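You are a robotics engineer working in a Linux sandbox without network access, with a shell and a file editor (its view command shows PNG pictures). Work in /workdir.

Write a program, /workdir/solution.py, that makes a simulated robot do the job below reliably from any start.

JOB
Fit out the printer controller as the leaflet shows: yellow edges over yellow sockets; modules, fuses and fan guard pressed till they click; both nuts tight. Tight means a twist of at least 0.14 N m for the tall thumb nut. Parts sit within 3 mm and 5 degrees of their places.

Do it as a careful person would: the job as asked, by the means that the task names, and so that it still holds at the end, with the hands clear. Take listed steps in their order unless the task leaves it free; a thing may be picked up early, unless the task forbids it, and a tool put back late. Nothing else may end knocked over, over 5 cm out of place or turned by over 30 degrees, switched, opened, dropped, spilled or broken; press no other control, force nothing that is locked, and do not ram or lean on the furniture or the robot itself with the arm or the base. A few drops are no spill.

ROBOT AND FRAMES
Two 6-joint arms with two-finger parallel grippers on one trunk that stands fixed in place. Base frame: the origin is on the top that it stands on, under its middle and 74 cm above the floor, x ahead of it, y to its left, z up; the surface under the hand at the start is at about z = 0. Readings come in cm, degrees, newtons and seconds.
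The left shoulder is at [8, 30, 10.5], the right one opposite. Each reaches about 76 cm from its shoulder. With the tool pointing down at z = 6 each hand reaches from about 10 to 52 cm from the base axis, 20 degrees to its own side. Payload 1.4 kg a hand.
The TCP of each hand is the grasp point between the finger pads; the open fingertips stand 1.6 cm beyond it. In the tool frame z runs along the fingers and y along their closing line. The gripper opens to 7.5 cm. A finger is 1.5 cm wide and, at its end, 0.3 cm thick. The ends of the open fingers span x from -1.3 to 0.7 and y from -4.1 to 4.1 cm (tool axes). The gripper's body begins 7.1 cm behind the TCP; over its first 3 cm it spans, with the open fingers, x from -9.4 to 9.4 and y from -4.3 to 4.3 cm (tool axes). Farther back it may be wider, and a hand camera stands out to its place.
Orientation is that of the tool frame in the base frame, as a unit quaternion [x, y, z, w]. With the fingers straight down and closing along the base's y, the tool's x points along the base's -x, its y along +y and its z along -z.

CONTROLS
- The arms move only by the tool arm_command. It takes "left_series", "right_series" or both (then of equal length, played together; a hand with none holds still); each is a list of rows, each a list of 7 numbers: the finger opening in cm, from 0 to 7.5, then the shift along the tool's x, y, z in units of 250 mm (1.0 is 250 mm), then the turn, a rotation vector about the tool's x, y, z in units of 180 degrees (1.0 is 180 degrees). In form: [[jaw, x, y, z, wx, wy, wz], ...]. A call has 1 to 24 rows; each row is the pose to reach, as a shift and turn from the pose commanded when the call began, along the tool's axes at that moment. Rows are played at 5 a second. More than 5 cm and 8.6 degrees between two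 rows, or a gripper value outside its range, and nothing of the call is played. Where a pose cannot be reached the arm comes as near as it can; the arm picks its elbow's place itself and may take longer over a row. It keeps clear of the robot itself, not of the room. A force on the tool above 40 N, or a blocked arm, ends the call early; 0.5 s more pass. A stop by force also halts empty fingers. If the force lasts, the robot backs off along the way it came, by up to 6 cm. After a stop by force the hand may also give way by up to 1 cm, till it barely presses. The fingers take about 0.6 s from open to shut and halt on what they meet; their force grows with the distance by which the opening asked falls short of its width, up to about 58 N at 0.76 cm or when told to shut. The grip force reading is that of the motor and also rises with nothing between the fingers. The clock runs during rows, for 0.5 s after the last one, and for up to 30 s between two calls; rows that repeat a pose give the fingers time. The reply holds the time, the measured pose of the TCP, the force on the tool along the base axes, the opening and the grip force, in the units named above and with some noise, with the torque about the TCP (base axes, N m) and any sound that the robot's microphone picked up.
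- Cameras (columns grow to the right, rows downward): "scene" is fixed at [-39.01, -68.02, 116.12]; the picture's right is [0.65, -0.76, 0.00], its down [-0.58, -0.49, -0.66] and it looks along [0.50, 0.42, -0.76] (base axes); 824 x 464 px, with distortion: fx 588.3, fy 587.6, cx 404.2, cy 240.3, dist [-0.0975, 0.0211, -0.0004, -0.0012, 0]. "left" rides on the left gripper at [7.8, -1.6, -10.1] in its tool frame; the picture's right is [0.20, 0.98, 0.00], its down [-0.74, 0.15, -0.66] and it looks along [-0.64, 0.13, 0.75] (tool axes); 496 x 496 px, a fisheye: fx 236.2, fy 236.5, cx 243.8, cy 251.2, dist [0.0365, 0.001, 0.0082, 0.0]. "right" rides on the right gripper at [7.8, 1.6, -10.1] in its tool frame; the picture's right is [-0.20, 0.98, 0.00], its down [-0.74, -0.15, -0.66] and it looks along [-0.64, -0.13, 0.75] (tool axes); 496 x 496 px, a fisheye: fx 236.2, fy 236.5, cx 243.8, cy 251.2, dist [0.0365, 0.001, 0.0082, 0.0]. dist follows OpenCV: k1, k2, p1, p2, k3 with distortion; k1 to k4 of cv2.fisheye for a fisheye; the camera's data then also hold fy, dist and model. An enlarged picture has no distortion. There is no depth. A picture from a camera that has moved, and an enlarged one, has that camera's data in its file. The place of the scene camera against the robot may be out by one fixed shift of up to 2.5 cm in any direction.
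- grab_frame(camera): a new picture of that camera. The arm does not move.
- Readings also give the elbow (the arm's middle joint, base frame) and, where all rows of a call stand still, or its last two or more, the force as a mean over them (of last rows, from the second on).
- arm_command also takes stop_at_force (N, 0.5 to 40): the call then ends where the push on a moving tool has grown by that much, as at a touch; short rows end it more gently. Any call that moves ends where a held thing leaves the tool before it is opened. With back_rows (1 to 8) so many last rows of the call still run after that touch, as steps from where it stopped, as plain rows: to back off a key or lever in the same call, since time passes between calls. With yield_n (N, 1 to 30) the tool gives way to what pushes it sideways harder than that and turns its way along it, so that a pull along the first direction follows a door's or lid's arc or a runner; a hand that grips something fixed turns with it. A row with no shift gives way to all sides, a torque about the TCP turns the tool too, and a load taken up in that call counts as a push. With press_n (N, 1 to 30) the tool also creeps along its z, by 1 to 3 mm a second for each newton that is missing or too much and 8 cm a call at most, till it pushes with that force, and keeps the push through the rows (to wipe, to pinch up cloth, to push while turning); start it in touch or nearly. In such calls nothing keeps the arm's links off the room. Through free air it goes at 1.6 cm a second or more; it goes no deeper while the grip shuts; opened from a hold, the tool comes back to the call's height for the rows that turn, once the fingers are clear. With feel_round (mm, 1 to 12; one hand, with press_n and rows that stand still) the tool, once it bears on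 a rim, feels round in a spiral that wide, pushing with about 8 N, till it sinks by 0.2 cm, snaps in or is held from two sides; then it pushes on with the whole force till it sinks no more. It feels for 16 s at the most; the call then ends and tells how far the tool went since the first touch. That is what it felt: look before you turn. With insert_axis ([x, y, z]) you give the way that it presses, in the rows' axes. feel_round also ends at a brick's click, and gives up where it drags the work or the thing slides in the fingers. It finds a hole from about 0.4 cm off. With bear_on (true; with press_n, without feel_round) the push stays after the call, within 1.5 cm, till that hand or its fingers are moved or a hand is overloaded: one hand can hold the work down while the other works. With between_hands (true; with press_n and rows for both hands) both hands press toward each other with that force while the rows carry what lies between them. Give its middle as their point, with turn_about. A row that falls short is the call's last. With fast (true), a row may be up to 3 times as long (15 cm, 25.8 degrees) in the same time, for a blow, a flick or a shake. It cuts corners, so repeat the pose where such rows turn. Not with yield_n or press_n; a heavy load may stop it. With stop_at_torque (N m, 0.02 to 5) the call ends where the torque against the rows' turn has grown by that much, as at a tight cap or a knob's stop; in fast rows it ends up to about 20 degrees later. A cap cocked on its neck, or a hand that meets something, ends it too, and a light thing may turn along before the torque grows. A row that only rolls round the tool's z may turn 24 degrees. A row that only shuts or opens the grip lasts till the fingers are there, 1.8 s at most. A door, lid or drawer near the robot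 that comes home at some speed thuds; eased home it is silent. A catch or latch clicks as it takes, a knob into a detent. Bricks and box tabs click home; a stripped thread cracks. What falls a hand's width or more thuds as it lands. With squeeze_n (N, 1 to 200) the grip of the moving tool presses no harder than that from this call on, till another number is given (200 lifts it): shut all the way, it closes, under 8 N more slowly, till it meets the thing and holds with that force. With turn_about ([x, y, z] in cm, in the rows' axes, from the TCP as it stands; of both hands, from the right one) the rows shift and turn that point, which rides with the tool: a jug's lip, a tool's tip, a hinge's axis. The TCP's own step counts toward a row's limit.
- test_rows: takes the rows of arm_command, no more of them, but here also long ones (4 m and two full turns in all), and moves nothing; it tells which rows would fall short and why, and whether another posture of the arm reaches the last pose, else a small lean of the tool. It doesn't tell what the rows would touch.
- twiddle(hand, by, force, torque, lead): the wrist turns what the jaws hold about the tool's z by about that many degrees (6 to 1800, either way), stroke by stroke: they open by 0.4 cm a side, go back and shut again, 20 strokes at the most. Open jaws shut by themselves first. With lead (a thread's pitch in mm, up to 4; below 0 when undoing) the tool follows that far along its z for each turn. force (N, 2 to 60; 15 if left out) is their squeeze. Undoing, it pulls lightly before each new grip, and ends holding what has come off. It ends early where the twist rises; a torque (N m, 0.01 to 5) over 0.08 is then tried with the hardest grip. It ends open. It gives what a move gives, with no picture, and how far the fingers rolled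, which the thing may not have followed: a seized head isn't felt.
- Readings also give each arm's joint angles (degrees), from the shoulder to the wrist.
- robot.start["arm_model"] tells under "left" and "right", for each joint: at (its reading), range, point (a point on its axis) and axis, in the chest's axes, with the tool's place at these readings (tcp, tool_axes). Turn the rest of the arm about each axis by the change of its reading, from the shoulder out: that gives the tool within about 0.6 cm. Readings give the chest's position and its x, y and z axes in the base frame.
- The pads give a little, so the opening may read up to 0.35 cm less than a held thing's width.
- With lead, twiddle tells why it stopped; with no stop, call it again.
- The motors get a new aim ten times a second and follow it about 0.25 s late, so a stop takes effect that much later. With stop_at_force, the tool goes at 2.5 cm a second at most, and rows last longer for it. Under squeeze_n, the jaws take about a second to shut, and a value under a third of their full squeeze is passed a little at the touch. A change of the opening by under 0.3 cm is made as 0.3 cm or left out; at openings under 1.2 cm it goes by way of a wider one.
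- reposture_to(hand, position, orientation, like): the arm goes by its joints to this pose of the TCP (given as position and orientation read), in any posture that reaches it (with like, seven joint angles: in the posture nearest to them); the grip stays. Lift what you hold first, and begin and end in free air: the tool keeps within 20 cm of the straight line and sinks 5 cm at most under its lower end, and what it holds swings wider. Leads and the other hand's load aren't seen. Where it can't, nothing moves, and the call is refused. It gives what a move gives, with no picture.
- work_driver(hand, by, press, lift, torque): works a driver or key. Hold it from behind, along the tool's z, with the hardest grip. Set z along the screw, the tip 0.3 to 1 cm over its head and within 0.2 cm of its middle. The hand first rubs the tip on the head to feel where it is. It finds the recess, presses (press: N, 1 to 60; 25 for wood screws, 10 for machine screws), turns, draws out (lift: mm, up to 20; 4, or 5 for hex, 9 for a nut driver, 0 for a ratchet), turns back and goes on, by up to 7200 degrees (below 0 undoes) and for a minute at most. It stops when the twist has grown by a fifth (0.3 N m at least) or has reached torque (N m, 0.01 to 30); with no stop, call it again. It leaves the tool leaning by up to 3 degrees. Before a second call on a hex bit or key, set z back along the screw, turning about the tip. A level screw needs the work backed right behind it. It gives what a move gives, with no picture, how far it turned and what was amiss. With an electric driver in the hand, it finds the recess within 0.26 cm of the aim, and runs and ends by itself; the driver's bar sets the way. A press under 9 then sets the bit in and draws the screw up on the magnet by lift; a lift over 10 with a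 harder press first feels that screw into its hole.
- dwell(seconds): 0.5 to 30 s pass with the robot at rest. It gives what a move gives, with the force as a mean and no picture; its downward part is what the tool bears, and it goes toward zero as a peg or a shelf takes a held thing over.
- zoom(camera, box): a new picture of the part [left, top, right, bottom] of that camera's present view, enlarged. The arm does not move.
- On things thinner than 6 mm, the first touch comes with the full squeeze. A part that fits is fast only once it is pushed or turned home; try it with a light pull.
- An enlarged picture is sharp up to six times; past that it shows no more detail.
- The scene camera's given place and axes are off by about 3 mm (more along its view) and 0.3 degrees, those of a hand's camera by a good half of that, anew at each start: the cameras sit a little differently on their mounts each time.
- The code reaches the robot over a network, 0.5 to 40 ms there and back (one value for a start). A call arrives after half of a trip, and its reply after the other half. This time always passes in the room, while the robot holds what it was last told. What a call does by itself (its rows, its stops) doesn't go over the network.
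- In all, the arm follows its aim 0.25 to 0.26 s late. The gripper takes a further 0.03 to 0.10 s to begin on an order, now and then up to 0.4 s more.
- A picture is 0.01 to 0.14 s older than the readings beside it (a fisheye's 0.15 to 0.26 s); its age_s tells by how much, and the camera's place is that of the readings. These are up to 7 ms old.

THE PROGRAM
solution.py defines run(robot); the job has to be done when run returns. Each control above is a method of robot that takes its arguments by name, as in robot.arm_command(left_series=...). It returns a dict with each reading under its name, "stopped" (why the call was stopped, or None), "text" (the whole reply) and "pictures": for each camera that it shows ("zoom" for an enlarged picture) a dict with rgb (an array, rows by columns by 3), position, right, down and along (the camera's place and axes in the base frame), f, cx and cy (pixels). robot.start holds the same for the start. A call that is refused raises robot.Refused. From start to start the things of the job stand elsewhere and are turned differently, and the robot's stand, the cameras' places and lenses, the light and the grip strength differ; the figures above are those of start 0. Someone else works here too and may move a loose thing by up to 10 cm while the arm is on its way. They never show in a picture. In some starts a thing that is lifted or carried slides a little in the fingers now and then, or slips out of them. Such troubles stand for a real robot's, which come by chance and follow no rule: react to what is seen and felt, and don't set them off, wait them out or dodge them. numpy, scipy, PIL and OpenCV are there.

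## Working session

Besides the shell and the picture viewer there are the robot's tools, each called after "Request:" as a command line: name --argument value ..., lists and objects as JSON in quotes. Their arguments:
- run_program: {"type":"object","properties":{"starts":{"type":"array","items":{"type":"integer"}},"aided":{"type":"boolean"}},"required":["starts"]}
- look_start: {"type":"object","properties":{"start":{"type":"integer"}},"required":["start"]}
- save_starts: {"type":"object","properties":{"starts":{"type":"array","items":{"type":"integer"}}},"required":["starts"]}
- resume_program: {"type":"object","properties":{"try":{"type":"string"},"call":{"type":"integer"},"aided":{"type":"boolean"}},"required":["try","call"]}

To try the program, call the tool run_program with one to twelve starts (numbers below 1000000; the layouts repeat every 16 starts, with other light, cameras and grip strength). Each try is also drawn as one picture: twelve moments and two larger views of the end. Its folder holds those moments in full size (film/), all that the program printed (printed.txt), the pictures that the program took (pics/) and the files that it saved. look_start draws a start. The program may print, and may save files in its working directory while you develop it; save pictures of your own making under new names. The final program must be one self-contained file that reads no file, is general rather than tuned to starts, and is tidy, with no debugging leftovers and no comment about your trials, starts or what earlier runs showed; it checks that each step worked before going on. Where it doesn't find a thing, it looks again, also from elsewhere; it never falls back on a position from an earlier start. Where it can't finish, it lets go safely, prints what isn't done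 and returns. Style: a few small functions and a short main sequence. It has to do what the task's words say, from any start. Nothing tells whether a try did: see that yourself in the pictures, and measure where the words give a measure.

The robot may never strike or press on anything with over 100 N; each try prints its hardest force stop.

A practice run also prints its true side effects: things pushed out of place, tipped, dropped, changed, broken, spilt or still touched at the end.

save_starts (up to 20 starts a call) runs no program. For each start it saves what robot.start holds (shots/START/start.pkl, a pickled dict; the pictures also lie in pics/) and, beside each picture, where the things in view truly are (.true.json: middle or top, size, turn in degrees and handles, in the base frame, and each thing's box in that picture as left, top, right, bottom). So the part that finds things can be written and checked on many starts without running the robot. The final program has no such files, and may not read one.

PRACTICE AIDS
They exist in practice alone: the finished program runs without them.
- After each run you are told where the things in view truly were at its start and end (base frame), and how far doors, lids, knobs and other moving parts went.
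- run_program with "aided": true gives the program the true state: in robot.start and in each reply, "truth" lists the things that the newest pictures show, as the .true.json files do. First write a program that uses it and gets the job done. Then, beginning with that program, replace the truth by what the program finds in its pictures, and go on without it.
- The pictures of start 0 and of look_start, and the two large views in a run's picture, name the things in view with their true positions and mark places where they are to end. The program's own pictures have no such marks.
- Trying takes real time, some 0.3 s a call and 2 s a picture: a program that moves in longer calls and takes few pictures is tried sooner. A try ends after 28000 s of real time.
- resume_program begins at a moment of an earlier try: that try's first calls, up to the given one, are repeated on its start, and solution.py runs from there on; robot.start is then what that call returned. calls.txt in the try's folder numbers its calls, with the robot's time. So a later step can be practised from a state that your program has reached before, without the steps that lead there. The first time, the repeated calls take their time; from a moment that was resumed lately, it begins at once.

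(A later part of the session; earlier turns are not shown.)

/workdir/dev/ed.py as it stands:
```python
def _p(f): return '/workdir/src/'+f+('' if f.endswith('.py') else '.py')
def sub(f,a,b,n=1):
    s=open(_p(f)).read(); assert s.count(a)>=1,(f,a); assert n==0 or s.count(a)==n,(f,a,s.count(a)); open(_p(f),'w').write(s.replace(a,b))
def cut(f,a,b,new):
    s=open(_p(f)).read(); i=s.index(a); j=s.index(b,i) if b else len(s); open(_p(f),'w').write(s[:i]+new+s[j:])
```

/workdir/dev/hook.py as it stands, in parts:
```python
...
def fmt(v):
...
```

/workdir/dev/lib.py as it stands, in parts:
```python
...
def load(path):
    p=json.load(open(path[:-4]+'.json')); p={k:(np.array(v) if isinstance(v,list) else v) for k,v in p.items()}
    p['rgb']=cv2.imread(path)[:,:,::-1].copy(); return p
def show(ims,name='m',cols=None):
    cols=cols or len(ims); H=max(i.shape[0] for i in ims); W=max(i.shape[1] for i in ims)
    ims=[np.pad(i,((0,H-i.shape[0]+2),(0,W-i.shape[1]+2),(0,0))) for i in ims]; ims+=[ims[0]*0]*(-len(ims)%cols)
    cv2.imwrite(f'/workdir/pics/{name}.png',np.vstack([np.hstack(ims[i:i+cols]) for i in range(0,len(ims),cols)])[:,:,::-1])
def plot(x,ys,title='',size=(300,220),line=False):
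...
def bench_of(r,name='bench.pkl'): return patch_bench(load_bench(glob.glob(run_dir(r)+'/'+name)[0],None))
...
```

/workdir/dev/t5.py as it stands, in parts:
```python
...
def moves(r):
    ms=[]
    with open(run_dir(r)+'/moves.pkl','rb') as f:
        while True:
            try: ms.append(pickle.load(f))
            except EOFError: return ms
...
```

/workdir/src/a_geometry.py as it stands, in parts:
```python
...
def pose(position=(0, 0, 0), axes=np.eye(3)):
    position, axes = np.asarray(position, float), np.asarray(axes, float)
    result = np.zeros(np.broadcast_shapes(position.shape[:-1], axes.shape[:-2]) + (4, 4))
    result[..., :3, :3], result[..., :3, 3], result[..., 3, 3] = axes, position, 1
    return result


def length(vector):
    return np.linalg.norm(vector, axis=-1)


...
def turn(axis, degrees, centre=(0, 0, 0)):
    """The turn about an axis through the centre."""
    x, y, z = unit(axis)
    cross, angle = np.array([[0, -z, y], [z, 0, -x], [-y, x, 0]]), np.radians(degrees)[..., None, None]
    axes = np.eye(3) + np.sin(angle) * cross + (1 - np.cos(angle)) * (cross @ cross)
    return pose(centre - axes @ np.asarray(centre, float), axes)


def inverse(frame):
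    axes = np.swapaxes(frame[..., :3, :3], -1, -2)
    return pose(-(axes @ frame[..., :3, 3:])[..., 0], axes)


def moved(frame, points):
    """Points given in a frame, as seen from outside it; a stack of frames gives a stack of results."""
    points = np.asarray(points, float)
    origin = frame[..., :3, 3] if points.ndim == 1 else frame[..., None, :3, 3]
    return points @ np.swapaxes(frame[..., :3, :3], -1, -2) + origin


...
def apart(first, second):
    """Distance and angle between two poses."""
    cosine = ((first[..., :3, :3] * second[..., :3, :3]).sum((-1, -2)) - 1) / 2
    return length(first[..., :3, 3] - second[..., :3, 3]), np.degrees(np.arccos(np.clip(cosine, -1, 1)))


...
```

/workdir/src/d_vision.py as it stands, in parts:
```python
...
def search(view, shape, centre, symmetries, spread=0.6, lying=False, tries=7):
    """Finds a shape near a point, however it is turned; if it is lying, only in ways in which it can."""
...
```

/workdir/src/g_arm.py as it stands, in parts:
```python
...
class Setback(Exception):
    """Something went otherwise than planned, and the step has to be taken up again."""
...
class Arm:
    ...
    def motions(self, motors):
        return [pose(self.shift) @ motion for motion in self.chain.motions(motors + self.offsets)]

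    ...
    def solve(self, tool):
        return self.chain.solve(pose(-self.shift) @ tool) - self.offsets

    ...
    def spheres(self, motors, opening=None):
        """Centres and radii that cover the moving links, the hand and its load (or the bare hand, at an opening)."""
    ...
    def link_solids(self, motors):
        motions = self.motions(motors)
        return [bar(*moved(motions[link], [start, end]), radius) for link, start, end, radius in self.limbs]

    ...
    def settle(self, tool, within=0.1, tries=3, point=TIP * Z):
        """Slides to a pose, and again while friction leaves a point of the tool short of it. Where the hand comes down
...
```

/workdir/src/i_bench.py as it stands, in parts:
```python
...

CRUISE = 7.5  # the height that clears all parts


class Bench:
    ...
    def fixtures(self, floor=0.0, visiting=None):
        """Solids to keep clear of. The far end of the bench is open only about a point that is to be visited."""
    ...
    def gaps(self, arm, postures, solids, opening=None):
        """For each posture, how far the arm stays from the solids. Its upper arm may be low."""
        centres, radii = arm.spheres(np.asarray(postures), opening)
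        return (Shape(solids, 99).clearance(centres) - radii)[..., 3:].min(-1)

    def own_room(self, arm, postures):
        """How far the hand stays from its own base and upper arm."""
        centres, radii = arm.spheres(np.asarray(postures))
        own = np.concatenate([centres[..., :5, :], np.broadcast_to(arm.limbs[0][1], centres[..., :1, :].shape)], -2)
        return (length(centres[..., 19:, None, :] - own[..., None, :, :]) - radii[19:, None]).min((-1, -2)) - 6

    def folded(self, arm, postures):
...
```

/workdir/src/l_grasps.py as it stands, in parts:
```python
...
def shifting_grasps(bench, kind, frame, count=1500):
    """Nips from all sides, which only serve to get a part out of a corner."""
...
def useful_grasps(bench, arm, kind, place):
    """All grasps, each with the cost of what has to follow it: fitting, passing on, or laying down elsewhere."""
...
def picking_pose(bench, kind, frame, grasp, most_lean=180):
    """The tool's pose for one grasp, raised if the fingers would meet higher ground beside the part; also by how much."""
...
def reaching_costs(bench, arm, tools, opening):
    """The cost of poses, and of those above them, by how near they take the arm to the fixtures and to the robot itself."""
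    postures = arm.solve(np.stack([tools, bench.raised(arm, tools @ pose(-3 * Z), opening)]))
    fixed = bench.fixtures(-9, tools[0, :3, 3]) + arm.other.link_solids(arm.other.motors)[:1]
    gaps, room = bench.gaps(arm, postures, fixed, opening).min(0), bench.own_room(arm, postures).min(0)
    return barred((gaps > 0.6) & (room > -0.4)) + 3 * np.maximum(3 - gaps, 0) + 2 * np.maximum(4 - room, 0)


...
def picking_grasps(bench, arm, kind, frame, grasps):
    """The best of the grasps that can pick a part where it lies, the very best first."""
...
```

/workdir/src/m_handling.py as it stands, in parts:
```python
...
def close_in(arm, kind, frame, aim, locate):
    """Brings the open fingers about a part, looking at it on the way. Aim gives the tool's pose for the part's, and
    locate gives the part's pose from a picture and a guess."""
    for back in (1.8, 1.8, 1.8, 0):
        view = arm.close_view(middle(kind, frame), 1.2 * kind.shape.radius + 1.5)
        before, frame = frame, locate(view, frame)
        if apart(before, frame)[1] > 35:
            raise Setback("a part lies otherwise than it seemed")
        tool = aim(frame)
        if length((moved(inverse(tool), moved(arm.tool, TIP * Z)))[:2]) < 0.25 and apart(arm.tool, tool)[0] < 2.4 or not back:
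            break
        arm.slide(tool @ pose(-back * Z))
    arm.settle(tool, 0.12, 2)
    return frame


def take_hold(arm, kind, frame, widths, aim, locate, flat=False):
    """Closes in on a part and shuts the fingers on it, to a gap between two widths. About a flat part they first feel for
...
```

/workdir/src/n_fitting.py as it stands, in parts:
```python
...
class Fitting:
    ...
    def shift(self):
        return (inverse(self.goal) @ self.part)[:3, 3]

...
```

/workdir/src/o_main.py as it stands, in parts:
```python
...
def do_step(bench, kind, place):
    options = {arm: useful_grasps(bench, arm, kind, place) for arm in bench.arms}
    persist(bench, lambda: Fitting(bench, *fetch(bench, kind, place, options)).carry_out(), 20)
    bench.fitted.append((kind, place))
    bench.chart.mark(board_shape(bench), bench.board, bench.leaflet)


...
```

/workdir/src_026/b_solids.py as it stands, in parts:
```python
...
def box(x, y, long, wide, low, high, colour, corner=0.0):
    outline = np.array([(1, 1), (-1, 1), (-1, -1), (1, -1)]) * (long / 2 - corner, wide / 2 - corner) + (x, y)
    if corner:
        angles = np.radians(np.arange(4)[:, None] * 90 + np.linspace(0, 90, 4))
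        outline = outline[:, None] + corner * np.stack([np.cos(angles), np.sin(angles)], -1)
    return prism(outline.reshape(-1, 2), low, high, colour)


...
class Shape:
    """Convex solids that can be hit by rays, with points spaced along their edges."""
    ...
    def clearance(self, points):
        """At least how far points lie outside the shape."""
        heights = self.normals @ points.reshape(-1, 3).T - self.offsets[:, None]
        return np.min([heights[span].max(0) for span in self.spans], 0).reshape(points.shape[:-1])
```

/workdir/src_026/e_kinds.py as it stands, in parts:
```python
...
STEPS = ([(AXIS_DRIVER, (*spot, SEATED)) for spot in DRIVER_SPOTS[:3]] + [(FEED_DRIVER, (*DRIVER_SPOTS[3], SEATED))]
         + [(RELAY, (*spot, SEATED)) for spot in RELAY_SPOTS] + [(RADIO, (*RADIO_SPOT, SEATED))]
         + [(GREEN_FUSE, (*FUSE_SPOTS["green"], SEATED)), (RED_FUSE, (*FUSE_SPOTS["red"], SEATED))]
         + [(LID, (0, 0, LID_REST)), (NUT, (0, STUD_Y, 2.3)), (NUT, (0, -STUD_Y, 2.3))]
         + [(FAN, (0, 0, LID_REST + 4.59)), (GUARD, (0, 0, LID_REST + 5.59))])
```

```bash
cd /workdir/dev; export OMP_NUM_THREADS=1 OPENBLAS_NUM_THREADS=1; cat > q16.py <<'EOF'
from lib import *
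import re,collections
D=pickle.load(open('/workdir/runs/037_start12/reach.pkl','rb')); b=bench_of('037_start12')
C=collections.Counter((d['where'],re.sub(r'[\d.]+','#',re.sub(r'rows? [\d, and]+','',d['text']))[:150]) for d in D)
for k,v in C.most_common(22): print(v,k)
EOF
python q16.py
```

```text
524 (0, 'every row is in reach')
160 (2, 'every row is in reach')
144 (0, "left hand would fall short: (: the arm would meet the robot's body; short by # cm and # degrees; no clear posture reaches the last pose from here; it ")
123 (0, "right hand would fall short: (: the arm would meet the robot's body; short by # cm and # degrees; no clear posture reaches the last pose from here; it")
114 (0, "right hand would fall short: (: the arm would meet the robot's body; short by # cm and # degrees; no clear posture reaches the last pose from here)")
89 (0, "left hand would fall short: (: the arm would meet the robot's body; short by # cm and # degrees; no clear posture reaches the last pose from here)")
39 (1, 'every row is in reach')
25 (2, "left hand would fall short: (: the arm would meet the robot's body; short by # cm and # degrees; no clear posture reaches the last pose from here; it ")
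19 (2, "right hand would fall short: (: the arm would meet the robot's body; short by # cm and # degrees; no clear posture reaches the last pose from here)")
18 (0, "left hand would fall short: (: the arm would meet the robot's body; short by # cm and # degrees; another posture of the arm reaches the last pose)")
18 (0, "right hand would fall short: (: the arm would meet the robot's body; short by # cm and # degrees; another posture of the arm reaches the last pose)")
18 (2, 'right hand would fall short: (: joint # at its end (# is at the shoulder); short by # cm and # degrees; another posture of the arm reaches the last po')
18 (2, "right hand would fall short: (: the arm would meet the robot's body; short by # cm and # degrees; no clear posture reaches the last pose from here; it")
17 (2, 'right hand would fall short: (: joint # at its end (# is at the shoulder); short by # cm and # degrees; no clear posture reaches the last pose from he')
15 (1, 'right hand would fall short: (: the arm would meet the other arm; short by # cm and # degrees; no clear posture reaches the last pose from here)')
15 (0, 'left hand would fall short: (: joint # at its end (# is at the shoulder); short by # cm and # degrees; no clear posture reaches the last pose from her')
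14 (2, 'left hand would fall short: (: joint # at its end (# is at the shoulder); short by # cm and # degrees; another posture of the arm reaches the last pos')
13 (2, 'left hand would fall short: (: joint # at its end (# is at the shoulder); short by # cm and # degrees; no clear posture reaches the last pose from her')
13 (2, "left hand would fall short: (: the arm would meet the robot's body; short by # cm and # degrees; no clear posture reaches the last pose from here)")
12 (1, 'right hand would fall short: (: joint # at its end (# is at the shoulder); short by # cm and # degrees; no clear posture reaches the last pose from he')
11 (1, 'left hand would fall short: (: joint # at its end (# is at the shoulder); short by # cm and # degrees; no clear posture reaches the last pose from her')
9 (0, 'right hand would fall short: (: joint # at its end (# is at the shoulder); short by # cm and # degrees; no clear posture reaches the last pose from he')
```

```bash
cd /workdir/dev; export OMP_NUM_THREADS=1 OPENBLAS_NUM_THREADS=1; cat > q16.py <<'EOF'
from lib import *
import re,collections
D=pickle.load(open('/workdir/runs/037_start12/reach.pkl','rb')); b=bench_of('037_start12')
A={a.side:a for a in b.arms}
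rows=[]
for d in D:
    a=A[d['side']]; t=d['text']
    if 'joint' in t: continue
    cls='ok' if 'every row' in t else 'body' if "robot's body" in t else 'other' if 'other arm' in t else 'x'
    first=int(re.search(r'short: rows? (\d+)',t)[1]) if cls!='ok' else 0
    ms=a.solve(np.array([d['tool'],pose(4*Z)@d['tool'],pose(8*Z)@d['tool']])); a.opening=d['jaw']
    fixed=b.fixtures(-9,d['tool'][:3,3])+a.other.link_solids(a.other.motors)[:1]
    rows.append(dict(d,cls=cls,first=first,own=b.own_room(a,ms).min(),gap=b.gaps(a,ms,fixed,d['jaw']).min(),ms=ms))
pickle.dump(rows,open('reach_rows.pkl','wb'))
print(collections.Counter((r['where'],r['cls'],r['first']) for r in rows))
for w,key in ((0,'own'),(1,'gap'),(2,'gap')):
    print(w,key)
    for lo in range(-6,8):
        s=[r for r in rows if r['where']==w and lo<=r[key]<lo+1]
        if s: print('  ',lo,len(s),'bad',sum(r['cls']!='ok' for r in s))
a=b.arms[0]; print(a.chain.points,a.chain.wrist); print(a.spheres(a.motors)[1][:40]); print([r['text'] for r in rows if r['cls']!='ok'][:3])
EOF
python q16.py
```

```text
Counter({(0, 'ok', 0): 524, (0, 'body', 10): 183, (2, 'ok', 0): 160, (0, 'body', 8): 107, (0, 'body', 11): 99, (0, 'body', 9): 79, (1, 'ok', 0): 39, (0, 'body', 7): 37, (2, 'body', 10): 27, (2, 'body', 8): 20, (2, 'body', 11): 20, (1, 'other', 8): 19, (1, 'body', 10): 17, (2, 'other', 8): 11, (1, 'body', 11): 11, (2, 'body', 9): 7, (2, 'body', 7): 6, (1, 'other', 9): 6, (2, 'body', 6): 2, (1, 'other', 11): 1, (0, 'body', 6): 1, (2, 'other', 9): 1})
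0 own
   -6 56 bad 56
   -5 62 bad 62
   -4 68 bad 68
   -3 102 bad 98
   -2 72 bad 53
   -1 75 bad 43
   0 88 bad 28
   1 87 bad 26
   2 83 bad 10
   3 75 bad 12
   4 61 bad 3
   5 50 bad 2
   6 41 bad 1
   7 41 bad 1
1 gap
   -6 2 bad 2
   -5 4 bad 4
   -4 7 bad 7
   -3 11 bad 10
   -2 10 bad 8
   -1 12 bad 8
   0 15 bad 10
   1 9 bad 3
   2 5 bad 0
   3 5 bad 0
   4 5 bad 0
   5 3 bad 0
   6 1 bad 0
   7 2 bad 0
2 gap
   -6 2 bad 2
   -5 5 bad 5
   -4 5 bad 4
   -3 19 bad 12
   -2 12 bad 3
   -1 16 bad 4
   0 15 bad 2
   1 29 bad 7
   2 27 bad 6
   3 24 bad 5
   4 19 bad 6
   5 22 bad 7
   6 15 bad 6
   7 15 bad 5
[[ 6.   30.    6.41]
 [ 8.   29.99 10.5 ]
 [18.94 29.95 34.53]
 [44.15 29.85 35.51]
 [48.16 29.84 28.15]
 [44.24 29.82 24.58]] [44.21 29.85 28.11]
[4.5 4.5 4.5 4.5 4.5 4.5 4.5 5.5 5.5 5.5 5.5 5.5 5.5 4.  4.  4.  4.  4.  4.  4.  4.  4.  2.4 2.4 2.4 2.4 2.4 2.4 2.4 2.4 1.6 1.6 1.6 1.6 1.6 1.6 2.3 2.3 0.  0. ]
["left hand would fall short: row 10, 11 (row 10: the arm would meet the robot's body; short by 2.0 cm and 0.0 degrees; no clear posture reaches the last pose from here)", "right hand would fall short: row 10, 11 (row 10: the arm would meet the robot's body; short by 1.1 cm and 0.0 degrees; no clear posture reaches the last pose from here)", "right hand would fall short: row 7, 8, 9, 10, 11 (row 7: the arm would meet the robot's body; short by 1.5 cm and 6.0 degrees; no clear posture reaches the last pose from here)"]
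```

```bash
cd /workdir/dev; export OMP_NUM_THREADS=1 OPENBLAS_NUM_THREADS=1; cat > q17.py <<'EOF'
from lib import *
import re
from scipy.optimize import minimize
rows=pickle.load(open('reach_rows.pkl','rb')); b=bench_of('037_start12'); A={a.side:a for a in b.arms}
pts=[]
for r in rows:
    if r['cls']=='body' and r['first']>=10:
        m=re.search(r'short by ([\d.]+) cm and ([\d.]+)',r['text']); d,g=float(m[1]),float(m[2])
        if g>0.3 or d>3.9: continue
        a=A[r['side']]; tool=pose(((4 if r['first']==10 else 0)+d)*Z)@r['tool']; ms=a.solve(tool)
        c,rad=a.spheres(ms,r['jaw'])
        base=[a.chain.points[0],a.other.chain.points[0],np.zeros(3)][r['where']]
        pts.append((r['where'],r['side'],ms,c-base*(1,1,0),rad,tool,r['jaw']))
print(len(pts))
ims=[]
for w in (0,1,2):
    xs=[];ys=[];cs=[]
    for p in pts:
        if p[0]!=w: continue
        c,rad=p[3][13:],p[4][13:]
        q=c-np.clip(c,(0,0,0),(0,0,4)); k=(length(q)-rad).argmin()
        print(w,p[1][0],p[2].round(),k+13,rad[k],c[k].round(1),round((length(q)-rad)[k],1)) if len(xs)<22 else 0
        xs.append(1)
EOF
python q17.py
```

```text
322
0 l [-115.  -25.  145.   61.   51.  -92.] 26 2.4 [-2.1 12.1 11.3] 11.9
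0 l [ 87. -50. 139.  71.  96.  16.] 177 0.0 [ 2.8 -9.7  8.3] 10.9
0 r [ -5. -22. 135.  58.  90.  -0.] 36 2.3 [ 7.2  1.  15.3] 11.1
0 r [-71. -37. 139.  72.  99.  54.] 165 0.0 [ 2.7 -9.   6.7] 9.8
0 r [  5. -31. 141.  45.  92.   4.] 37 2.3 [ 6.5  2.9 14.1] 10.1
0 r [-40. -57. 148.  62. 112.  37.] 36 2.3 [ 6.8  1.4 11.5] 7.9
0 l [-31. -27. 147.  57.  91.  18.] 36 2.3 [ 6.3 -2.4 12.4] 8.4
0 l [ 65. -12. 131.  75.  92.  -7.] 166 0.0 [ 4.  -8.8  6.2] 9.9
0 l [ -58.  -33.  138.   76.   84. -103.] 92 0.0 [5.3 9.9 7.9] 11.9
0 l [ 85.  -4. 127.  77.  92.  -5.] 171 0.0 [ -0.5 -10.3   6.3] 10.6
0 l [-17. -14. 133.  77.  94. -15.] 166 0.0 [7.2 2.1 6.2] 7.8
0 r [-48. -50. 157.  52. 128.  57.] 36 2.3 [ 9.6 -3.7  6.2] 8.2
0 l [ 41. -46. 150.  62.  98.  32.] 184 0.0 [ 6.8 -3.6  7.4] 8.4
0 l [-12. -41. 142.  72.  56. -78.] 36 2.3 [ 6.7  7.5 12.1] 10.6
0 r [ 82. -27. 137.  70.  90.  18.] 166 0.0 [2.  9.9 5.7] 10.2
0 l [-63. -23. 133.  65.  90.  -2.] 36 2.3 [ 3.8  4.5 16.9] 11.9
0 l [ 41. -37. 142.  60.  95.  17.] 36 2.3 [ 0.3 -6.3 14.4] 9.8
0 r [-83.  -6. 129.  76.  88.   4.] 171 0.0 [ 0.3 -9.9  5.8] 10.1
0 l [-84. -39. 148.  56. 103.  38.] 36 2.3 [ 7.8  5.7 11.5] 9.9
0 l [ 34. -18. 132.  75.  92. -10.] 166 0.0 [ 6.7 -6.4  6.4] 9.6
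0 r [-38. -37. 135.  79.  82. -70.] 177 0.0 [ 5.9 -6.3  8.1] 9.5
0 r [ -11.  -31.  139.   78.   60. -100.] 180 0.0 [10.2  0.8  8.9] 11.4
1 l [ 98.  22. 105.  26. 121.  45.] 66 0.0 [-1.  13.7  7. ] 14.1
1 r [85. 33. 76. 39. 98. 12.] 124 0.0 [ 3.9 -7.5  6.7] 8.9
1 r [ 78.  44.  58.  51.  64. -41.] 122 0.0 [ 4.7 -6.7  6.6] 8.6
1 l [83. 38. 68. 51. 87. -7.] 83 0.0 [3.5 9.6 8.1] 11.0
1 l [85. 37. 73. 52. 91.  2.] 58 0.0 [0.4 9.9 9. ] 11.1
1 r [ 81.  38.  68.  45.  71. -31.] 122 0.0 [ 3.1 -7.9  6.6] 8.9
1 r [83. 36. 69. 49. 91.  1.] 118 0.0 [ 3.2 -9.2  6.9] 10.1
1 r [ 80.  51.  54.  59. 123.  62.] 36 2.3 [  2.1 -10.9   7. ] 9.2
1 r [ 86.  42.  70.  61. 117.  74.] 190 0.0 [  3.5 -10.    7.1] 11.1
1 l [81. 33. 83. 36. 86. -8.] 66 0.0 [4.6 9.4 7.7] 11.1
1 r [ 76.  57.  37.  60.  54. -51.] 124 0.0 [ 4.5 -3.5  6.8] 6.3
1 r [ 87.  45.  53.  68. 103.  41.] 124 0.0 [ 3.4 -9.4  6.6] 10.3
1 l [ 95.  24.  96.  34. 119.  44.] 101 0.0 [ 0.9 13.   5.7] 13.1
1 r [ 89.  39.  63.  66. 111.  58.] 124 0.0 [  3.  -11.1   6.5] 11.7
1 l [89. 36. 75. 48. 90. -0.] 68 0.0 [-0.6 10.3  7.6] 10.9
1 r [103.  22.  95.  44. 129.  62.] 124 0.0 [ -2.  -14.4   6.1] 14.7
1 l [ 81.  33.  79.  34.  65. -32.] 122 0.0 [4.4 6.3 6.9] 8.2
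1 r [87. 31. 78. 43. 98. 14.] 124 0.0 [ 2.  -9.7  6.5] 10.2
1 l [ 81.  30.  81.  35.  80. -14.] 119 0.0 [2.9 9.4 6.5] 10.2
1 r [ 91.   9. 113.  16.  90.  -0.] 121 0.0 [  1.4 -15.7   7.2] 16.1
1 r [ 90.  41.  70.  68. 122.  90.] 190 0.0 [  1.8 -10.7   7.2] 11.4
1 l [ 79.  39.  67.  45.  72. -28.] 119 0.0 [3.5 7.9 6.7] 9.0
2 l [ 89.  40.  64.  72.  78. 112.] 53 0.0 [  3.8 -11.   11. ] 13.6
2 r [109. -18. 133.  71.  95. -43.] 22 2.4 [-0.  -9.7 14.1] 11.6
2 r [ 31. -11. 139.  72.  63.  51.] 177 0.0 [  9.  -13.6   6.5] 16.5
2 r [111. -48. 142.  71. 100.  34.] 25 2.4 [  1.3 -15.4  17.6] 18.2
2 r [ 77.   7. 111.  55. 112.  72.] 36 2.3 [ 4.   0.8 12.5] 7.2
2 l [ 92.  -3. 134.  56.  82.  47.] 22 2.4 [4.2 5.2 8.7] 5.8
2 r [ 82.   9. 124.  64.  92.  -5.] 25 2.4 [ 6.5 -4.   8.1] 6.2
2 l [ 79.   2. 111.  67. 108.  91.] 36 2.3 [ 2.4 -0.8 15.3] 9.3
2 r [ 60. -19. 134.  70.  86.  38.] 29 2.4 [ 10.  -13.5  14.9] 17.6
2 l [101. -27. 136.  73.  87.  54.] 22 2.4 [ 2.4 11.7 15.3] 14.0
2 l [80. 26. 95. 55. 93. 37.] 36 2.3 [ 2.9 -1.  11.9] 6.2
2 l [ 96. -25. 134.  68.  91.  32.] 50 0.0 [ 0.8  9.3 12.8] 12.9
2 r [ 90.  30.  91.  61.  95. -64.] 25 2.4 [2.7 7.  9.3] 6.8
2 l [122. -35. 145.  56. 110.  56.] 66 0.0 [-1.9 11.9  8.7] 13.0
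2 l [ 66. -27. 144.  54.  84. -37.] 22 2.4 [ 8.4 12.  12.6] 14.6
2 r [ 85.  21.  98.  66.  96. -53.] 25 2.4 [ 5.6  4.1 12.1] 8.2
2 l [ 89.  25. 100.  22. 111.  29.] 37 2.3 [ 1.3 -5.7  7.4] 4.4
2 l [136. -36. 139.  69. 107.  68.] 22 2.4 [-3.9 14.9 17.3] 17.9
2 l [125. -32. 137.  74. 115.  90.] 101 0.0 [ 1.  15.   8.2] 15.6
2 r [ 78. -46. 143.  69. 110.  54.] 29 2.4 [  7.8 -17.4  15.4] 19.8
2 r [ 79. -14. 141.  54.  89.  62.] 190 0.0 [ 3.2 -8.7  7.5] 10.0
2 r [ 91. -31. 138.  73.  94.  78.] 108 0.0 [  3.3 -15.1   6.8] 15.7
```

```bash
cd /workdir/dev; export OMP_NUM_THREADS=1 OPENBLAS_NUM_THREADS=1; cat > q17.py <<'EOF'
from lib import *
import re
rows=pickle.load(open('reach_rows.pkl','rb')); b=bench_of('037_start12'); A={a.side:a for a in b.arms}
pts=[]
for r in rows:
    if r['cls']=='body' and r['first']>=10:
        m=re.search(r'short by ([\d.]+) cm and ([\d.]+)',r['text']); d,g=float(m[1]),float(m[2])
        if g>0.3 or d>3.9: continue
        a=A[r['side']]; tool=pose(((4 if r['first']==10 else 0)+d)*Z)@r['tool']
        base=[a.chain.points[0],a.other.chain.points[0],np.zeros(3)][r['where']]*(1,1,0)
        pts.append((r['where'],r['side'],a.solve(tool),tool,base))
# base top point in the tool frame, for own and other bases
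ims=[]
for w in (0,1):
    P=np.array([moved(inverse(t),base+3*Z) for ww,s,ms,t,base in pts if ww==w])
    ims+=[plot(P[:,0],P[:,1],'base in tool x/y',(330,300)),plot(P[:,0],P[:,2],'x/z',(330,300))]
    Q=np.array([t[:3,3]-base for ww,s,ms,t,base in pts if ww==w]); M=np.array([ms for ww,s,ms,t,base in pts if ww==w])
    ims+=[plot(length(Q[:,:2]),Q[:,2],'tcp r/z',(330,300)),plot(M[:,2],M[:,3],'J3/J4',(330,300))]
show(ims,cols=4)
EOF
python q17.py
```

```text
(no output)
```

View /workdir/pics/m.png

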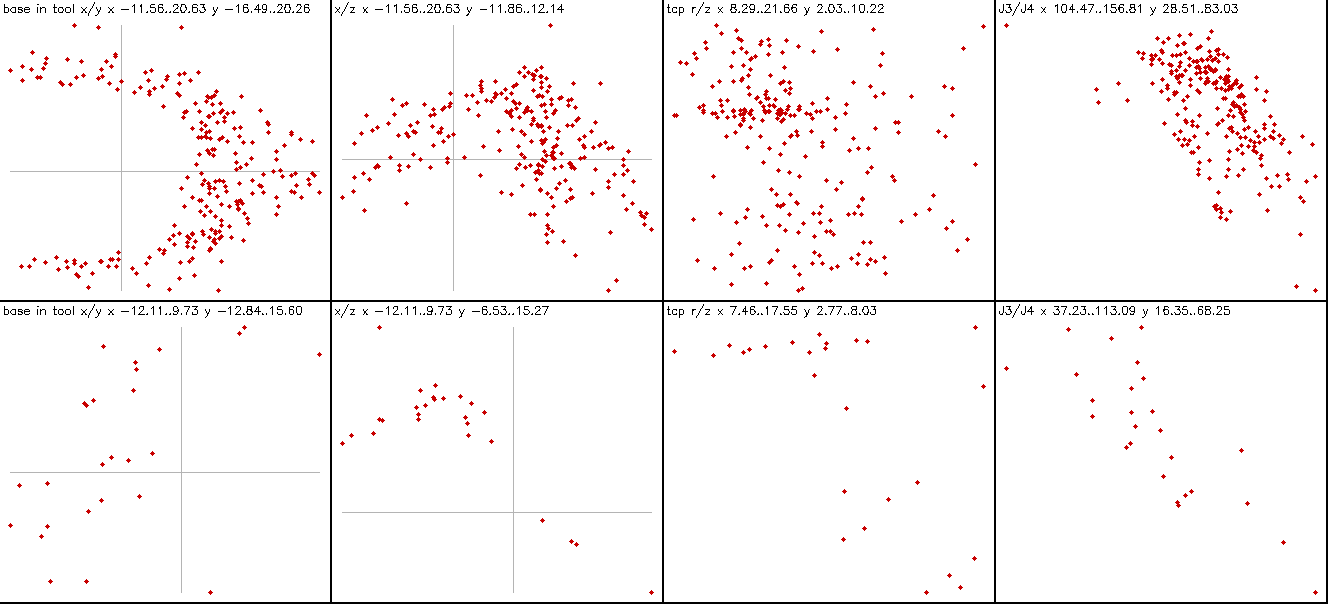

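```bash
cd /workdir/dev; export OMP_NUM_THREADS=1 OPENBLAS_NUM_THREADS=1; cat >> q17.py <<'EOF'
from scipy.optimize import least_squares
data=[]
for r in rows:
    a=A[r['side']]; 
    if r['cls']=='body' and r['first']>=10:
        m=re.search(r'short by ([\d.]+) cm and ([\d.]+)',r['text']); d,g=float(m[1]),float(m[2])
        if g>0.3 or d>3.9: continue
        tool=pose(((4 if r['first']==10 else 0)+d)*Z)@r['tool']
        c,rad=a.spheres(a.solve(tool),r['jaw']); data.append((r['where'],r['side'],c,rad))
def boxd(c,lo,hi):
    q=np.maximum(lo-c,c-hi); return length(np.maximum(q,0))+np.minimum(q.max(-1),0)
def parts(p,c,rad,side):
    c,rad=c[13:],rad[13:]; extra=np.where(rad>0,p[3],0)
    m=c*(1,1,1); m[:,1]=abs(m[:,1])-30
    foot=(boxd(m,np.array([-50,-p[1],-50]),np.array([p[0],p[1],p[2]]))-rad-extra).min()
    post=(length(m-np.clip(m,(6,0,0),(6,0,p[5])))-p[4]-rad-extra).min()
    rr=np.stack([length(c[:,:2])-p[6],c[:,2]-p[7]],1); trunk=(length(np.maximum(rr,0))+np.minimum(rr.max(-1),0)-rad-extra).min()
    return np.array([foot,post,trunk])-p[8]
f=lambda p:np.array([parts(p,c,rad,s).min() for w,s,c,rad in data])
s=least_squares(f,[10,11,4.5,0,3,8,11,8,1.5],loss='soft_l1',f_scale=.3); print(s.x); e=f(s.x)
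print(np.percentile(e,[0,5,25,50,75,95,100])); print(np.bincount([parts(s.x,c,rad,sd).argmin() for w,sd,c,rad in data]))
for w in range(3): print(w,np.percentile([x for x,d in zip(e,data) if d[0]==w],[0,5,25,50,75,95,100]))
T=np.array([c[c[:,2].argmin()] for w,sd,c,rad in data]); T[:,1]=abs(T[:,1]); k=abs(T[:,2]-6)<.6
show([plot(T[k,1],T[k,0],'tips at 6',(400,300)),plot(T[~k&(T[:,2]<5),1],T[~k&(T[:,2]<5),0],'tips lower',(400,300)),plot(e,T[:,2],'res/z',(400,300))])
EOF
python q17.py
```

```text
[15.71 17.21 10.89 -2.04 12.21 11.35 11.45 15.08 -4.93]
[-1.78 -1.02 -0.39 -0.03  0.45  1.29  4.01]
[148 149  25]
0 [-1.78 -1.03 -0.37 -0.04  0.54  1.24  1.92]
1 [-1.6  -0.87 -0.36  0.01  0.14  0.51  0.82]
2 [-1.1  -0.93 -0.39  0.05  0.34  1.59  4.01]
```

View /workdir/pics/m.png

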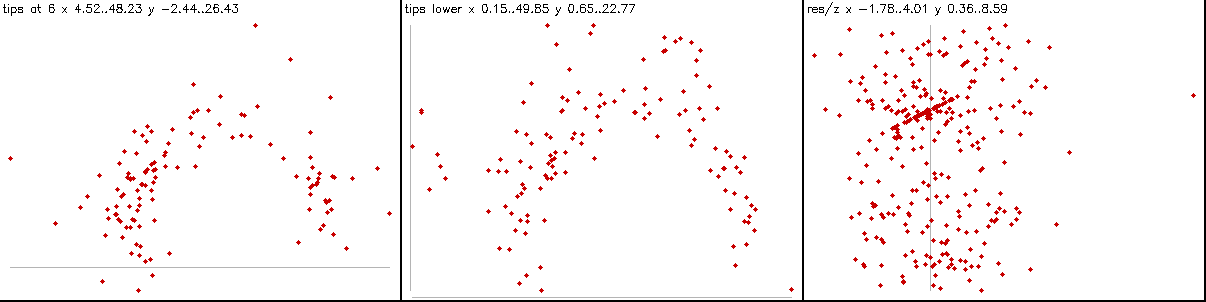

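```bash
cd /workdir/dev; export OMP_NUM_THREADS=1 OPENBLAS_NUM_THREADS=1; cat > q18.py <<'EOF'
from lib import *
import re
from scipy.optimize import least_squares
rows=pickle.load(open('reach_rows.pkl','rb')); b=bench_of('037_start12'); A={a.side:a for a in b.arms}
data=[]
for r in rows:
    a=A[r['side']]; tool=None
    if r['cls']=='body' and r['first']>=10:
        m=re.search(r'short by ([\d.]+) cm and ([\d.]+)',r['text']); d,g=float(m[1]),float(m[2])
        if g<=0.3 and d<=3.9: tool=pose(((4 if r['first']==10 else 0)+d)*Z)@r['tool']
    elif r['cls']=='ok' and (r['own']<6 or r['gap']<6): tool=r['tool']
    if tool is not None:
        ms=a.solve(tool); mo=a.motions(ms); s=np.array([1,1 if r['side']=='left' else -1,1])
        data.append((r['cls']=='ok',r['where'],tool,moved(mo[1],a.chain.points[1]),moved(mo[1],a.chain.points[2]),r['jaw'],a.mount[1,3]))
ok=np.array([d[0] for d in data]); T=np.array([d[2] for d in data]); S=np.array([d[3] for d in data]); E=np.array([d[4] for d in data]); J=np.array([d[5] for d in data]); my=np.array([d[6] for d in data])
def boxd(c,lo,hi):
    q=np.maximum(lo-c,c-hi); return length(np.maximum(q,0))+np.minimum(q.max(-1),0)
def seg(c,a,b):
    u=(b-a)[:,None]; t=np.clip(((c-a[:,None])*u).sum(-1)/(u*u).sum(-1),0,1); return length(c-a[:,None]-t[...,None]*u)
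def hand(p):
    n=len(T); o=np.ones(n); L=[];R=[]
    def add(x,y,z,r): L.append(np.stack([x*o,y*o,z*o],1)); R.append(r)
    for s in (1,-1):
        add(p[0],s*(p[1]+p[2]*J/2),p[3],0)      # tips
        add(p[4],s*(p[5]),p[6],p[7])            # rail ends
        add(p[8],s*(p[9]),p[10],p[11])
    add(p[12],my,p[13],p[14]); add(-4.4,0,p[15],p[16])
    return np.einsum('nij,knj->nki',T[:,:3,:3],np.array(L))+T[:,None,:3,3],np.array(R)
def parts(p):
    c,rad=hand(p); q=p[17:]; m=c.copy(); m[...,1]=abs(m[...,1])-30
    foot=boxd(m,np.array([-50,-q[1],-50]),np.array([q[0],q[1],q[2]]))
    post=length(m-np.clip(m,(q[8],0,0),(q[8],0,q[4])))-q[3]
    upper=seg(c,S,E)-q[7]
    rr=np.stack([length(c[...,:2])-q[5],c[...,2]-q[6]],-1); trunk=length(np.maximum(rr,0))+np.minimum(rr.max(-1),0)
    return np.stack([foot,post,upper,trunk],-1)-rad[:,None]
def f(p):
    e=parts(p).min((1,2)); return np.where(ok,np.minimum(e,0),e)
p0=np.array([0,0,1,1.6, -7.3,3,-7.8,2.4, -1.5,3,-7.8,2.4, 8,-11,2.3, -13,4, 10.8,12.3,6,6,11,11,8,3,6.])
rng=np.random.default_rng(0); best=None
for k in range(12):
    s=least_squares(lambda p:np.r_[f(p),.03*(p-p0)],p0+rng.normal(size=len(p0))*.8*(k>0),loss='soft_l1',f_scale=.2)
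    if best is None or s.cost<best.cost: best=s
print(best.x[:17],best.x[17:]); e=f(best.x); print(np.percentile(e[~ok],[0,5,25,50,75,95,100]),np.sort(e[ok])[:10])
P=parts(best.x)[~ok]; w=P.reshape(len(P),-1).argmin(1); print(np.bincount(w,minlength=32).reshape(8,4))
EOF
python q18.py
```

```text
[  0.16   5.76  -1.17  -0.22  -9.15   6.31  -7.27  -0.47  -0.58   5.31  -5.37  -0.21   8.52 -12.53  -0.03  -8.08   3.71] [10.24 12.26  7.74  7.85 11.17  3.79 14.46  6.15  5.6 ]
[-1.57 -0.68 -0.15  0.03  0.23  0.85  2.96] [-2.28 -1.18 -1.04 -0.74 -0.58 -0.55 -0.46 -0.44 -0.44 -0.43]
[[52  4  2  0]
 [ 6  2  3  5]
 [ 5 14  6  0]
 [53  0  2  0]
 [ 0  3  2  4]
 [ 7 21 10  1]
 [ 3 37 57  7]
 [13  1  0  2]]
```

```bash
cd /workdir/dev; export OMP_NUM_THREADS=1 OPENBLAS_NUM_THREADS=1; sed -n 1,60p ../src/b_solids.py | grep -n "def \|\"\"\"" ; cat > q19.py <<'EOF'
from lib import *
rows=pickle.load(open('reach_rows.pkl','rb')); b=bench_of('037_start12'); A={a.side:a for a in b.arms}
for fx,fy,fz,rr in ((21.6,24.6,6,0),(21,24,6,.5)):
    feet=Shape([box(0,y,fx,fy,0,fz,'dark') for y in (30,-30)],99); out=[]
    for r in rows:
        if r['cls']=='other': continue
        a=A[r['side']]; a.opening=r['jaw']; c,rad=a.spheres(r['ms'])
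        foot=(feet.clearance(c[:,19:])-rr*rad[19:]).min()
        out.append((r['cls']!='ok',r['own'],foot,r['gap'],r['where']))
    out=np.array(out); room=np.minimum(out[:,1]+1,out[:,2]); print(fx,fy,fz,rr)
    for lo in np.arange(-3,4,.5):
        s=(room>=lo)&(room<lo+.5)&(out[:,3]>.6); print('  ',lo,s.sum(),'bad',int(out[s,0].sum()),'(own-limited: %d of %d)'%(out[s&(out[:,1]+1<out[:,2]),0].sum(),(s&(out[:,1]+1<out[:,2])).sum()))
    print('beyond',out[(room>=4)&(out[:,3]>.6),0].sum())
EOF
python q19.py
```

```text
23:def likeness(rgb, ranges):
24:    """From 0 to 1: how well pixels fit ranges of the palette. Dull and dark pixels are judged leniently."""
36:def prism(outline, low, high, colour):
37:    """A solid as its lower ring, its upper ring (both anticlockwise) and its colour."""
42:def box(x, y, long, wide, low, high, colour, corner=0.0):
50:def rod(x, y, diameter, low, high, colour, sides=14):
55:def bar(start, end, radius):
56:    """A block about a line."""
21.6 24.6 6 0
   -3.0 102 bad 102 (own-limited: 30 of 30)
   -2.5 55 bad 55 (own-limited: 25 of 25)
   -2.0 70 bad 70 (own-limited: 36 of 36)
   -1.5 62 bad 55 (own-limited: 28 of 32)
   -1.0 58 bad 34 (own-limited: 10 of 21)
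   -0.5 50 bad 24 (own-limited: 14 of 22)
   0.0 54 bad 15 (own-limited: 7 of 17)
   0.5 61 bad 15 (own-limited: 8 of 23)
   1.0 50 bad 1 (own-limited: 1 of 26)
   1.5 40 bad 1 (own-limited: 0 of 20)
   2.0 70 bad 0 (own-limited: 0 of 28)
   2.5 34 bad 0 (own-limited: 0 of 10)
   3.0 44 bad 0 (own-limited: 0 of 17)
   3.5 37 bad 0 (own-limited: 0 of 19)
beyond 0.0
21 24 6 0.5
   -3.0 95 bad 95 (own-limited: 29 of 29)
   -2.5 60 bad 59 (own-limited: 24 of 24)
   -2.0 65 bad 64 (own-limited: 33 of 33)
   -1.5 62 bad 57 (own-limited: 26 of 30)
   -1.0 55 bad 32 (own-limited: 10 of 21)
   -0.5 50 bad 26 (own-limited: 14 of 23)
   0.0 44 bad 14 (own-limited: 7 of 18)
   0.5 69 bad 19 (own-limited: 9 of 25)
   1.0 55 bad 2 (own-limited: 1 of 24)
   1.5 40 bad 0 (own-limited: 0 of 20)
   2.0 58 bad 0 (own-limited: 0 of 29)
   2.5 47 bad 0 (own-limited: 0 of 10)
   3.0 38 bad 0 (own-limited: 0 of 19)
   3.5 46 bad 0 (own-limited: 0 of 19)
beyond 0.0
```

```bash
cd /workdir/dev; export OMP_NUM_THREADS=1 OPENBLAS_NUM_THREADS=1; python - <<'EOF'
from ed import *
sub('i_bench','''CRUISE = 7.5  # the height that clears all parts
''','''CRUISE = 7.5  # the height that clears all parts
FEET = Shape([box(0, y, 23.6, 26.6, 0, 7, "dark") for y in (30, -30)], 99)  # about the arms' bases; the robot keeps its hands out
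''')
sub('i_bench','''"""How far the hand stays from its own base and upper arm."""''','''"""How far the hand stays from where the robot would halt it: at the arms' feet, its own base and its upper arm."""''')
sub('i_bench','''        return (length(centres[..., 19:, None, :] - own[..., None, :, :]) - radii[19:, None]).min((-1, -2)) - 6
''','''        room = (length(centres[..., 19:, None, :] - own[..., None, :, :]) - radii[19:, None]).min(-1) - 6
        return np.minimum(room, FEET.clearance(centres[..., 19:, :])).min(-1)
''')
sub('l_grasps','(room > -0.4)','(room > -1.2)')
sub('m_handling','''    arm.settle(tool, 0.12, 2)
    return frame
''','''    arm.settle(tool, 0.12, 2)
    if apart(arm.tool, tool)[0] > 1.5:
        raise Setback("the hand can't get to a part")
    return frame
''')
EOF
cat > q20.py <<'EOF'
from lib import *
b=bench_of('034_start300','bench12_*.pkl'); fan=STEPS[12][0]
frame=pose((14.61,-24.11,-.05))@turn(Z,77)
for a in b.arms:
    a.load=None; t=time.time()
    g=picking_grasps(b,a,fan,frame,useful_grasps(b,a,*STEPS[12])+shifting_grasps(b,fan,frame))
    for k in range(min(4,len(g.costs))):
        tool=picking_pose(b,fan,frame,g[[k]])[0]; a.opening=g.widths[k]+1.4
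        print(a.side,round(g.costs[k],1),fmt(tool),b.own_room(a,a.solve(tool)).round(1),'%.1fs'%(time.time()-t))
EOF
python q20.py; sed -n 60,132p ../src/b_solids.py
```

```text
left 21.0 [14.82 -23.19 1.74 z(-0.13 -0.57 -0.81) x(0.18 0.79 -0.59)] -1.2 0.9s
right 9.8 [14.29 -24.04 1.79 z(0.20 -0.05 -0.98) x(-0.95 0.22 -0.21)] 0.1 0.8s

def placed(frame, solids):
    return [(moved(frame, low), moved(frame, high), colour) for low, high, colour in solids]


class Shape:
    """Convex solids that can be hit by rays, with points spaced along their edges."""

    def __init__(self, solids, spacing=0.1):
        self.solids, self.spans = solids, []
        normals, anchors, corners, edges = [], [], [], []
        for low, high, _ in solids:
            n, face, corner = len(low), len(normals), len(corners)
            self.spans.append(slice(face, face + n + 2))
            cap = unit(np.cross(low[1] - low[0], low[-1] - low[0]))
            normals += [*unit(np.cross(np.roll(low, -1, 0) - low, high - low)), -cap, cap]
            anchors += [*low, low[0], high[0]]
            corners += [*low, *high]
            for i, j in zip(range(n), np.roll(range(n), -1)):
                edges += [(corner + i, corner + j, face + i, face + n),
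                          (corner + n + i, corner + n + j, face + i, face + n + 1),
                          (corner + j, corner + n + j, face + i, face + j)]
        self.normals, self.corners, edges = np.array(normals), np.array(corners), np.array(edges)
        self.offsets = (self.normals * anchors).sum(1)
        self.colours = np.array([COLOURS.index(solid[2]) for solid in solids])
        self.centre = (self.corners.min(0) + self.corners.max(0)) / 2
        self.radius, self.sizes = length(self.corners - self.centre).max(), np.ptp(self.corners, axis=0)
        self.bounds = box(*self.centre[:2], *self.sizes[:2], self.corners[:, 2].min(), self.corners[:, 2].max(), "dark")
        counts = np.floor(length(self.corners[edges[:, 1]] - self.corners[edges[:, 0]]) / spacing + 0.7).astype(int)
        shares = np.concatenate([(np.arange(count) + 0.5) / max(count, 1) for count in counts])[:, None]
        start, end, *self.faces = np.repeat(edges, counts, axis=0).T
        along = self.corners[end] - self.corners[start]
        self.points, self.tangents = self.corners[start] + shares * along, unit(along)
        self.sharp = (self.normals[self.faces[0]] * self.normals[self.faces[1]]).sum(1) < 0.6

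    def cast(self, eye, rays):
        """For rays from one point: how many ray lengths away each hits, and the colour that it hits."""
        rays, normals = rays.T.astype(np.float32), self.normals.astype(np.float32)
        heights = (self.offsets - self.normals @ eye).astype(np.float32)[:, None]
        depth, colour = np.full(rays.shape[1], np.inf, np.float32), np.full(rays.shape[1], NOTHING)
        for span, paint in zip(self.spans, self.colours):
            slopes = normals[span] @ rays + np.float32(1e-12)
            steps = heights[span] / slopes
            enter, leave = np.where(slopes < 0, steps, -1e9).max(0), np.where(slopes > 0, steps, 1e9).min(0)
            hit = (enter > 0) & (enter <= leave) & (enter < depth)
            depth[hit], colour[hit] = enter[hit], paint
        return depth, colour

    def facing_edges(self, eye):
        """Indices of the edge points that make a line as seen from the eye, unless something hides them."""
        one, other = (self.normals @ eye > self.offsets)[np.array(self.faces)]
        return np.flatnonzero((one != other) | (one & other & self.sharp))

    def undersides(self):
        """The directions that can point down while the shape lies on level ground, and not on a narrow edge."""
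        planes = ConvexHull(self.corners).equations
        heights = -planes[:, :3] @ self.centre - planes[:, 3]
        feet = self.centre + planes[:, :3] * heights[:, None]
        return planes[((feet @ planes[:, :3].T + planes[:, 3]).max(1) < 0.03) & (heights < heights.min() + 1.05), :3]

    def tilt(self, frames):
        """How many degrees poses are from lying on level ground."""
        return angle_between(self.undersides, -frames[..., None, 2, :3]).min(-1)

    def laid_level(self, frame):
        downs = self.undersides @ frame[:3, :3].T
        return turn_onto(downs[downs[:, 2].argmin()], -Z, moved(frame, self.centre)) @ frame

    def clearance(self, points):
        """At least how far points lie outside the shape."""
        heights = self.normals @ points.reshape(-1, 3).T - self.offsets[:, None]
        return np.min([heights[span].max(0) for span in self.spans], 0).reshape(points.shape[:-1])
```

```bash
cd /workdir/dev; export OMP_NUM_THREADS=1 OPENBLAS_NUM_THREADS=1; python - <<'EOF'
from ed import *
sub('i_bench','''        """How far the hand stays from where the robot would halt it: at the arms' feet, its own base and its upper arm."""
        centres, radii = arm.spheres(np.asarray(postures))
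''','''        """How far the hand stays from where the robot, going by its readings, would halt it: at the arms' feet, its own
        base and its upper arm."""
        centres, radii = arm.spheres(postures - arm.offsets)
        centres = centres - arm.shift
''')
EOF
python q20.py; python - <<'EOF'
from lib import *
for s in range(300,312):
    b=bench_of('034_start%d'%s,'bench12_*.pkl'); print(s,*[x for a in b.arms for x in (a.offsets.round(1),a.shift.round(1))])
EOF
grep -n "own_room\|folded" ../src/*.py | cut -c1-170
```

```text
left 22.4 [14.82 -23.19 1.74 z(-0.13 -0.57 -0.81) x(0.18 0.79 -0.59)] -1.8 0.9s
right 38.1 [14.93 -24.18 1.79 z(-0.20 0.05 -0.98) x(-0.95 0.22 0.21)] 1.0 0.7s
300 [-0.2  0.3  0.1  3.5 -1.5 -1.1] [ 1.6  0.4 -0.2] [ 0.1  0.4 -0.1 -6.   0.6 -0.9] [-2.6  0.   0.4]
301 [-0.3  0.4  0.1  0.7 -0.2  2.3] [0.3 0.2 0.2] [-0.3 -0.1 -0.1  1.6 -1.5 -1.5] [ 0.6 -0.3 -0.2]
302 [ 0.   0.2  0.2  1.  -0.1 -1.6] [ 0.5 -0.  -0. ] [ 0.  -0.   0.   3.6  0.2  1.1] [ 1.5 -0.1 -0.3]
303 [ 0.1 -0.1 -0.  -0.8  2.   0.6] [-0.4 -0.3 -0.1] [-0.2  0.3 -0.   1.2  0.5 -1.5] [ 0.5  0.2 -0.1]
304 [ 0.3 -0.  -0.1  0.2  2.7 -4.3] [ 0.  -0.7 -0.2] [-0.   0.4  0.   4.7  0.9  2.5] [ 2.  -0.2 -0.3]
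305 [-0.3  0.3  0.1  0.1 -1.1 -1.6] [0.1 0.2 0.1] [-0.3 -0.2  0.   1.5  0.  -3.6] [ 0.6  0.3 -0.3]
306 [-0.2  0.7 -0.   2.7 -0.1 -2.7] [ 1.  -0.1  0. ] [-0.6  0.7 -0.   0.4 -0.7  0.7] [ 0.2 -0.1  0.3]
307 [ 0.2 -0.3 -0.2 -1.5  2.   0.2] [-0.8 -0.3  0. ] [-0.1  0.  -0.1 -2.5  0.7  3.4] [-1.  -0.2  0.1]
308 [ 0.1  0.  -0.1  1.8  1.2 -0.5] [ 0.7 -0.2 -0.2] [-0.2  0.1 -0.  -3.7 -0.4 -2.5] [-1.5  0.   0.1]
309 [-0.5  0.6  0.  -1.8 -1.1  1.7] [-0.8  0.2  0.4] [-0.4  0.2 -0.  -1.1 -1.   0. ] [-0.5 -0.1  0.1]
310 [-0.2  0.  -0.3 -0.4  0.6  1.8] [-0.3 -0.   0. ] [-0.1  0.   0.1  1.4 -1.   1.2] [ 0.6 -0.4 -0.3]
311 [-0.2 -0.5 -0.  -8.2 -0.2  3.9] [-3.4  0.4 -0. ] [-0.1 -0.1  0.  -0.4 -0.2 -1. ] [-0.2 -0.1 -0.1]
../src/i_bench.py:45:    def own_room(self, arm, postures):
../src/i_bench.py:54:    def folded(self, arm, postures):
../src/i_bench.py:55:        return self.own_room(arm, postures) < 0
../src/i_bench.py:62:            return np.min([self.gaps(arm, postures, solids), arm.chain.slack(postures), self.own_room(arm, postures)], 1)
../src/i_bench.py:120:        return tools[:600][(self.gaps(arm, postures[:600], solids) > 1.5) & ~self.folded(arm, postures[:600])]
../src/l_grasps.py:178:    gaps, room = bench.gaps(arm, postures, fixed, opening).min(0), bench.own_room(arm, postures).min(0)
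../src/m_handling.py:119:        if (bench.gaps(giver, giving, fixed + taker.link_solids(taking[0])) > 1 and not bench.folded(giver, giving)
../src/m_handling.py:120:                and bench.gaps(taker, taking, fixed + giver.link_solids(giving), 3).min() > 1 and not bench.folded(taker, taking).any()):
../src/m_handling.py:167:             + barred((bench.gaps(arm, arm.solve(tools), bench.fixtures(-1.5)) > 0.5) & ~bench.folded(arm, arm.solve(tools))))
```

```bash
cd /workdir/dev; export OMP_NUM_THREADS=1 OPENBLAS_NUM_THREADS=1; cat > q21.py <<'EOF'
from lib import *
b=bench_of('034_start300','bench12_*.pkl'); A={a.side:a for a in b.arms}
h=open('/workdir/runs/034_start300/moves.pkl','rb'); last=None
while True:
    try: m=pickle.load(h)
    except EOFError: break
    e=abs(m['m1']-m['path'][-1]).max()
    if 1260<m['call']<1457 and (e>2.5 or m['call'] in(1450,1452,1453)):
        a=A[m['side']]; a.load=None; a.opening=5.42
        out=[]
        for ms,sh in ((m['m1']-a.offsets,a.shift),(m['m1'],a.shift),(m['m1'],0)):
            c,r=a.spheres(ms); c=c-sh
            own=np.concatenate([c[:5],[a.limbs[0][1]]]); out+=[(length(c[19:,None]-own[None])-r[19:,None]).min()-6,FEET.clearance(c[19:]).min()]
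        out=np.round(out,1)
        if last is None or abs(out-last).max()>.4: print(m['call'],m['side'],round(e),'reading',out[:2],'true unshifted',out[2:4],'true',out[4:])
        last=out
EOF
python q21.py
```

```text
1265 left 6 reading [24.5 -1.2] true unshifted [23.6 -1.6] true [23.6 -0.4]
1289 right 11 reading [-1.3  1.1] true unshifted [0.8 3.2] true [0.8 1.1]
1311 right 3 reading [-0.9  2.3] true unshifted [1.1 2.7] true [1.1 2.7]
1316 left 4 reading [22.2 -1.3] true unshifted [21.3 -1.8] true [21.3 -0.5]
1318 left 4 reading [23.4 -1. ] true unshifted [22.4 -1.5] true [22.4 -0.2]
1339 right 4 reading [-0.8  2.5] true unshifted [1.4 3.9] true [1.4 2.9]
1346 left 5 reading [23.3 -1.2] true unshifted [22.4 -1.7] true [22.4 -0.4]
1371 right 7 reading [-1.   1.6] true unshifted [0.9 3.5] true [0.9 1.5]
1416 right 32 reading [-1.2  3. ] true unshifted [1.2 3.1] true [1.2 3.5]
1423 left 3 reading [23.5 -1.3] true unshifted [22.6 -1.7] true [22.6 -0.5]
1450 right 0 reading [1.5 2.3] true unshifted [2.6 4.7] true [2.6 2. ]
1452 right 1 reading [1.4 1.7] true unshifted [2.3 4.1] true [1.8 1.4]
```

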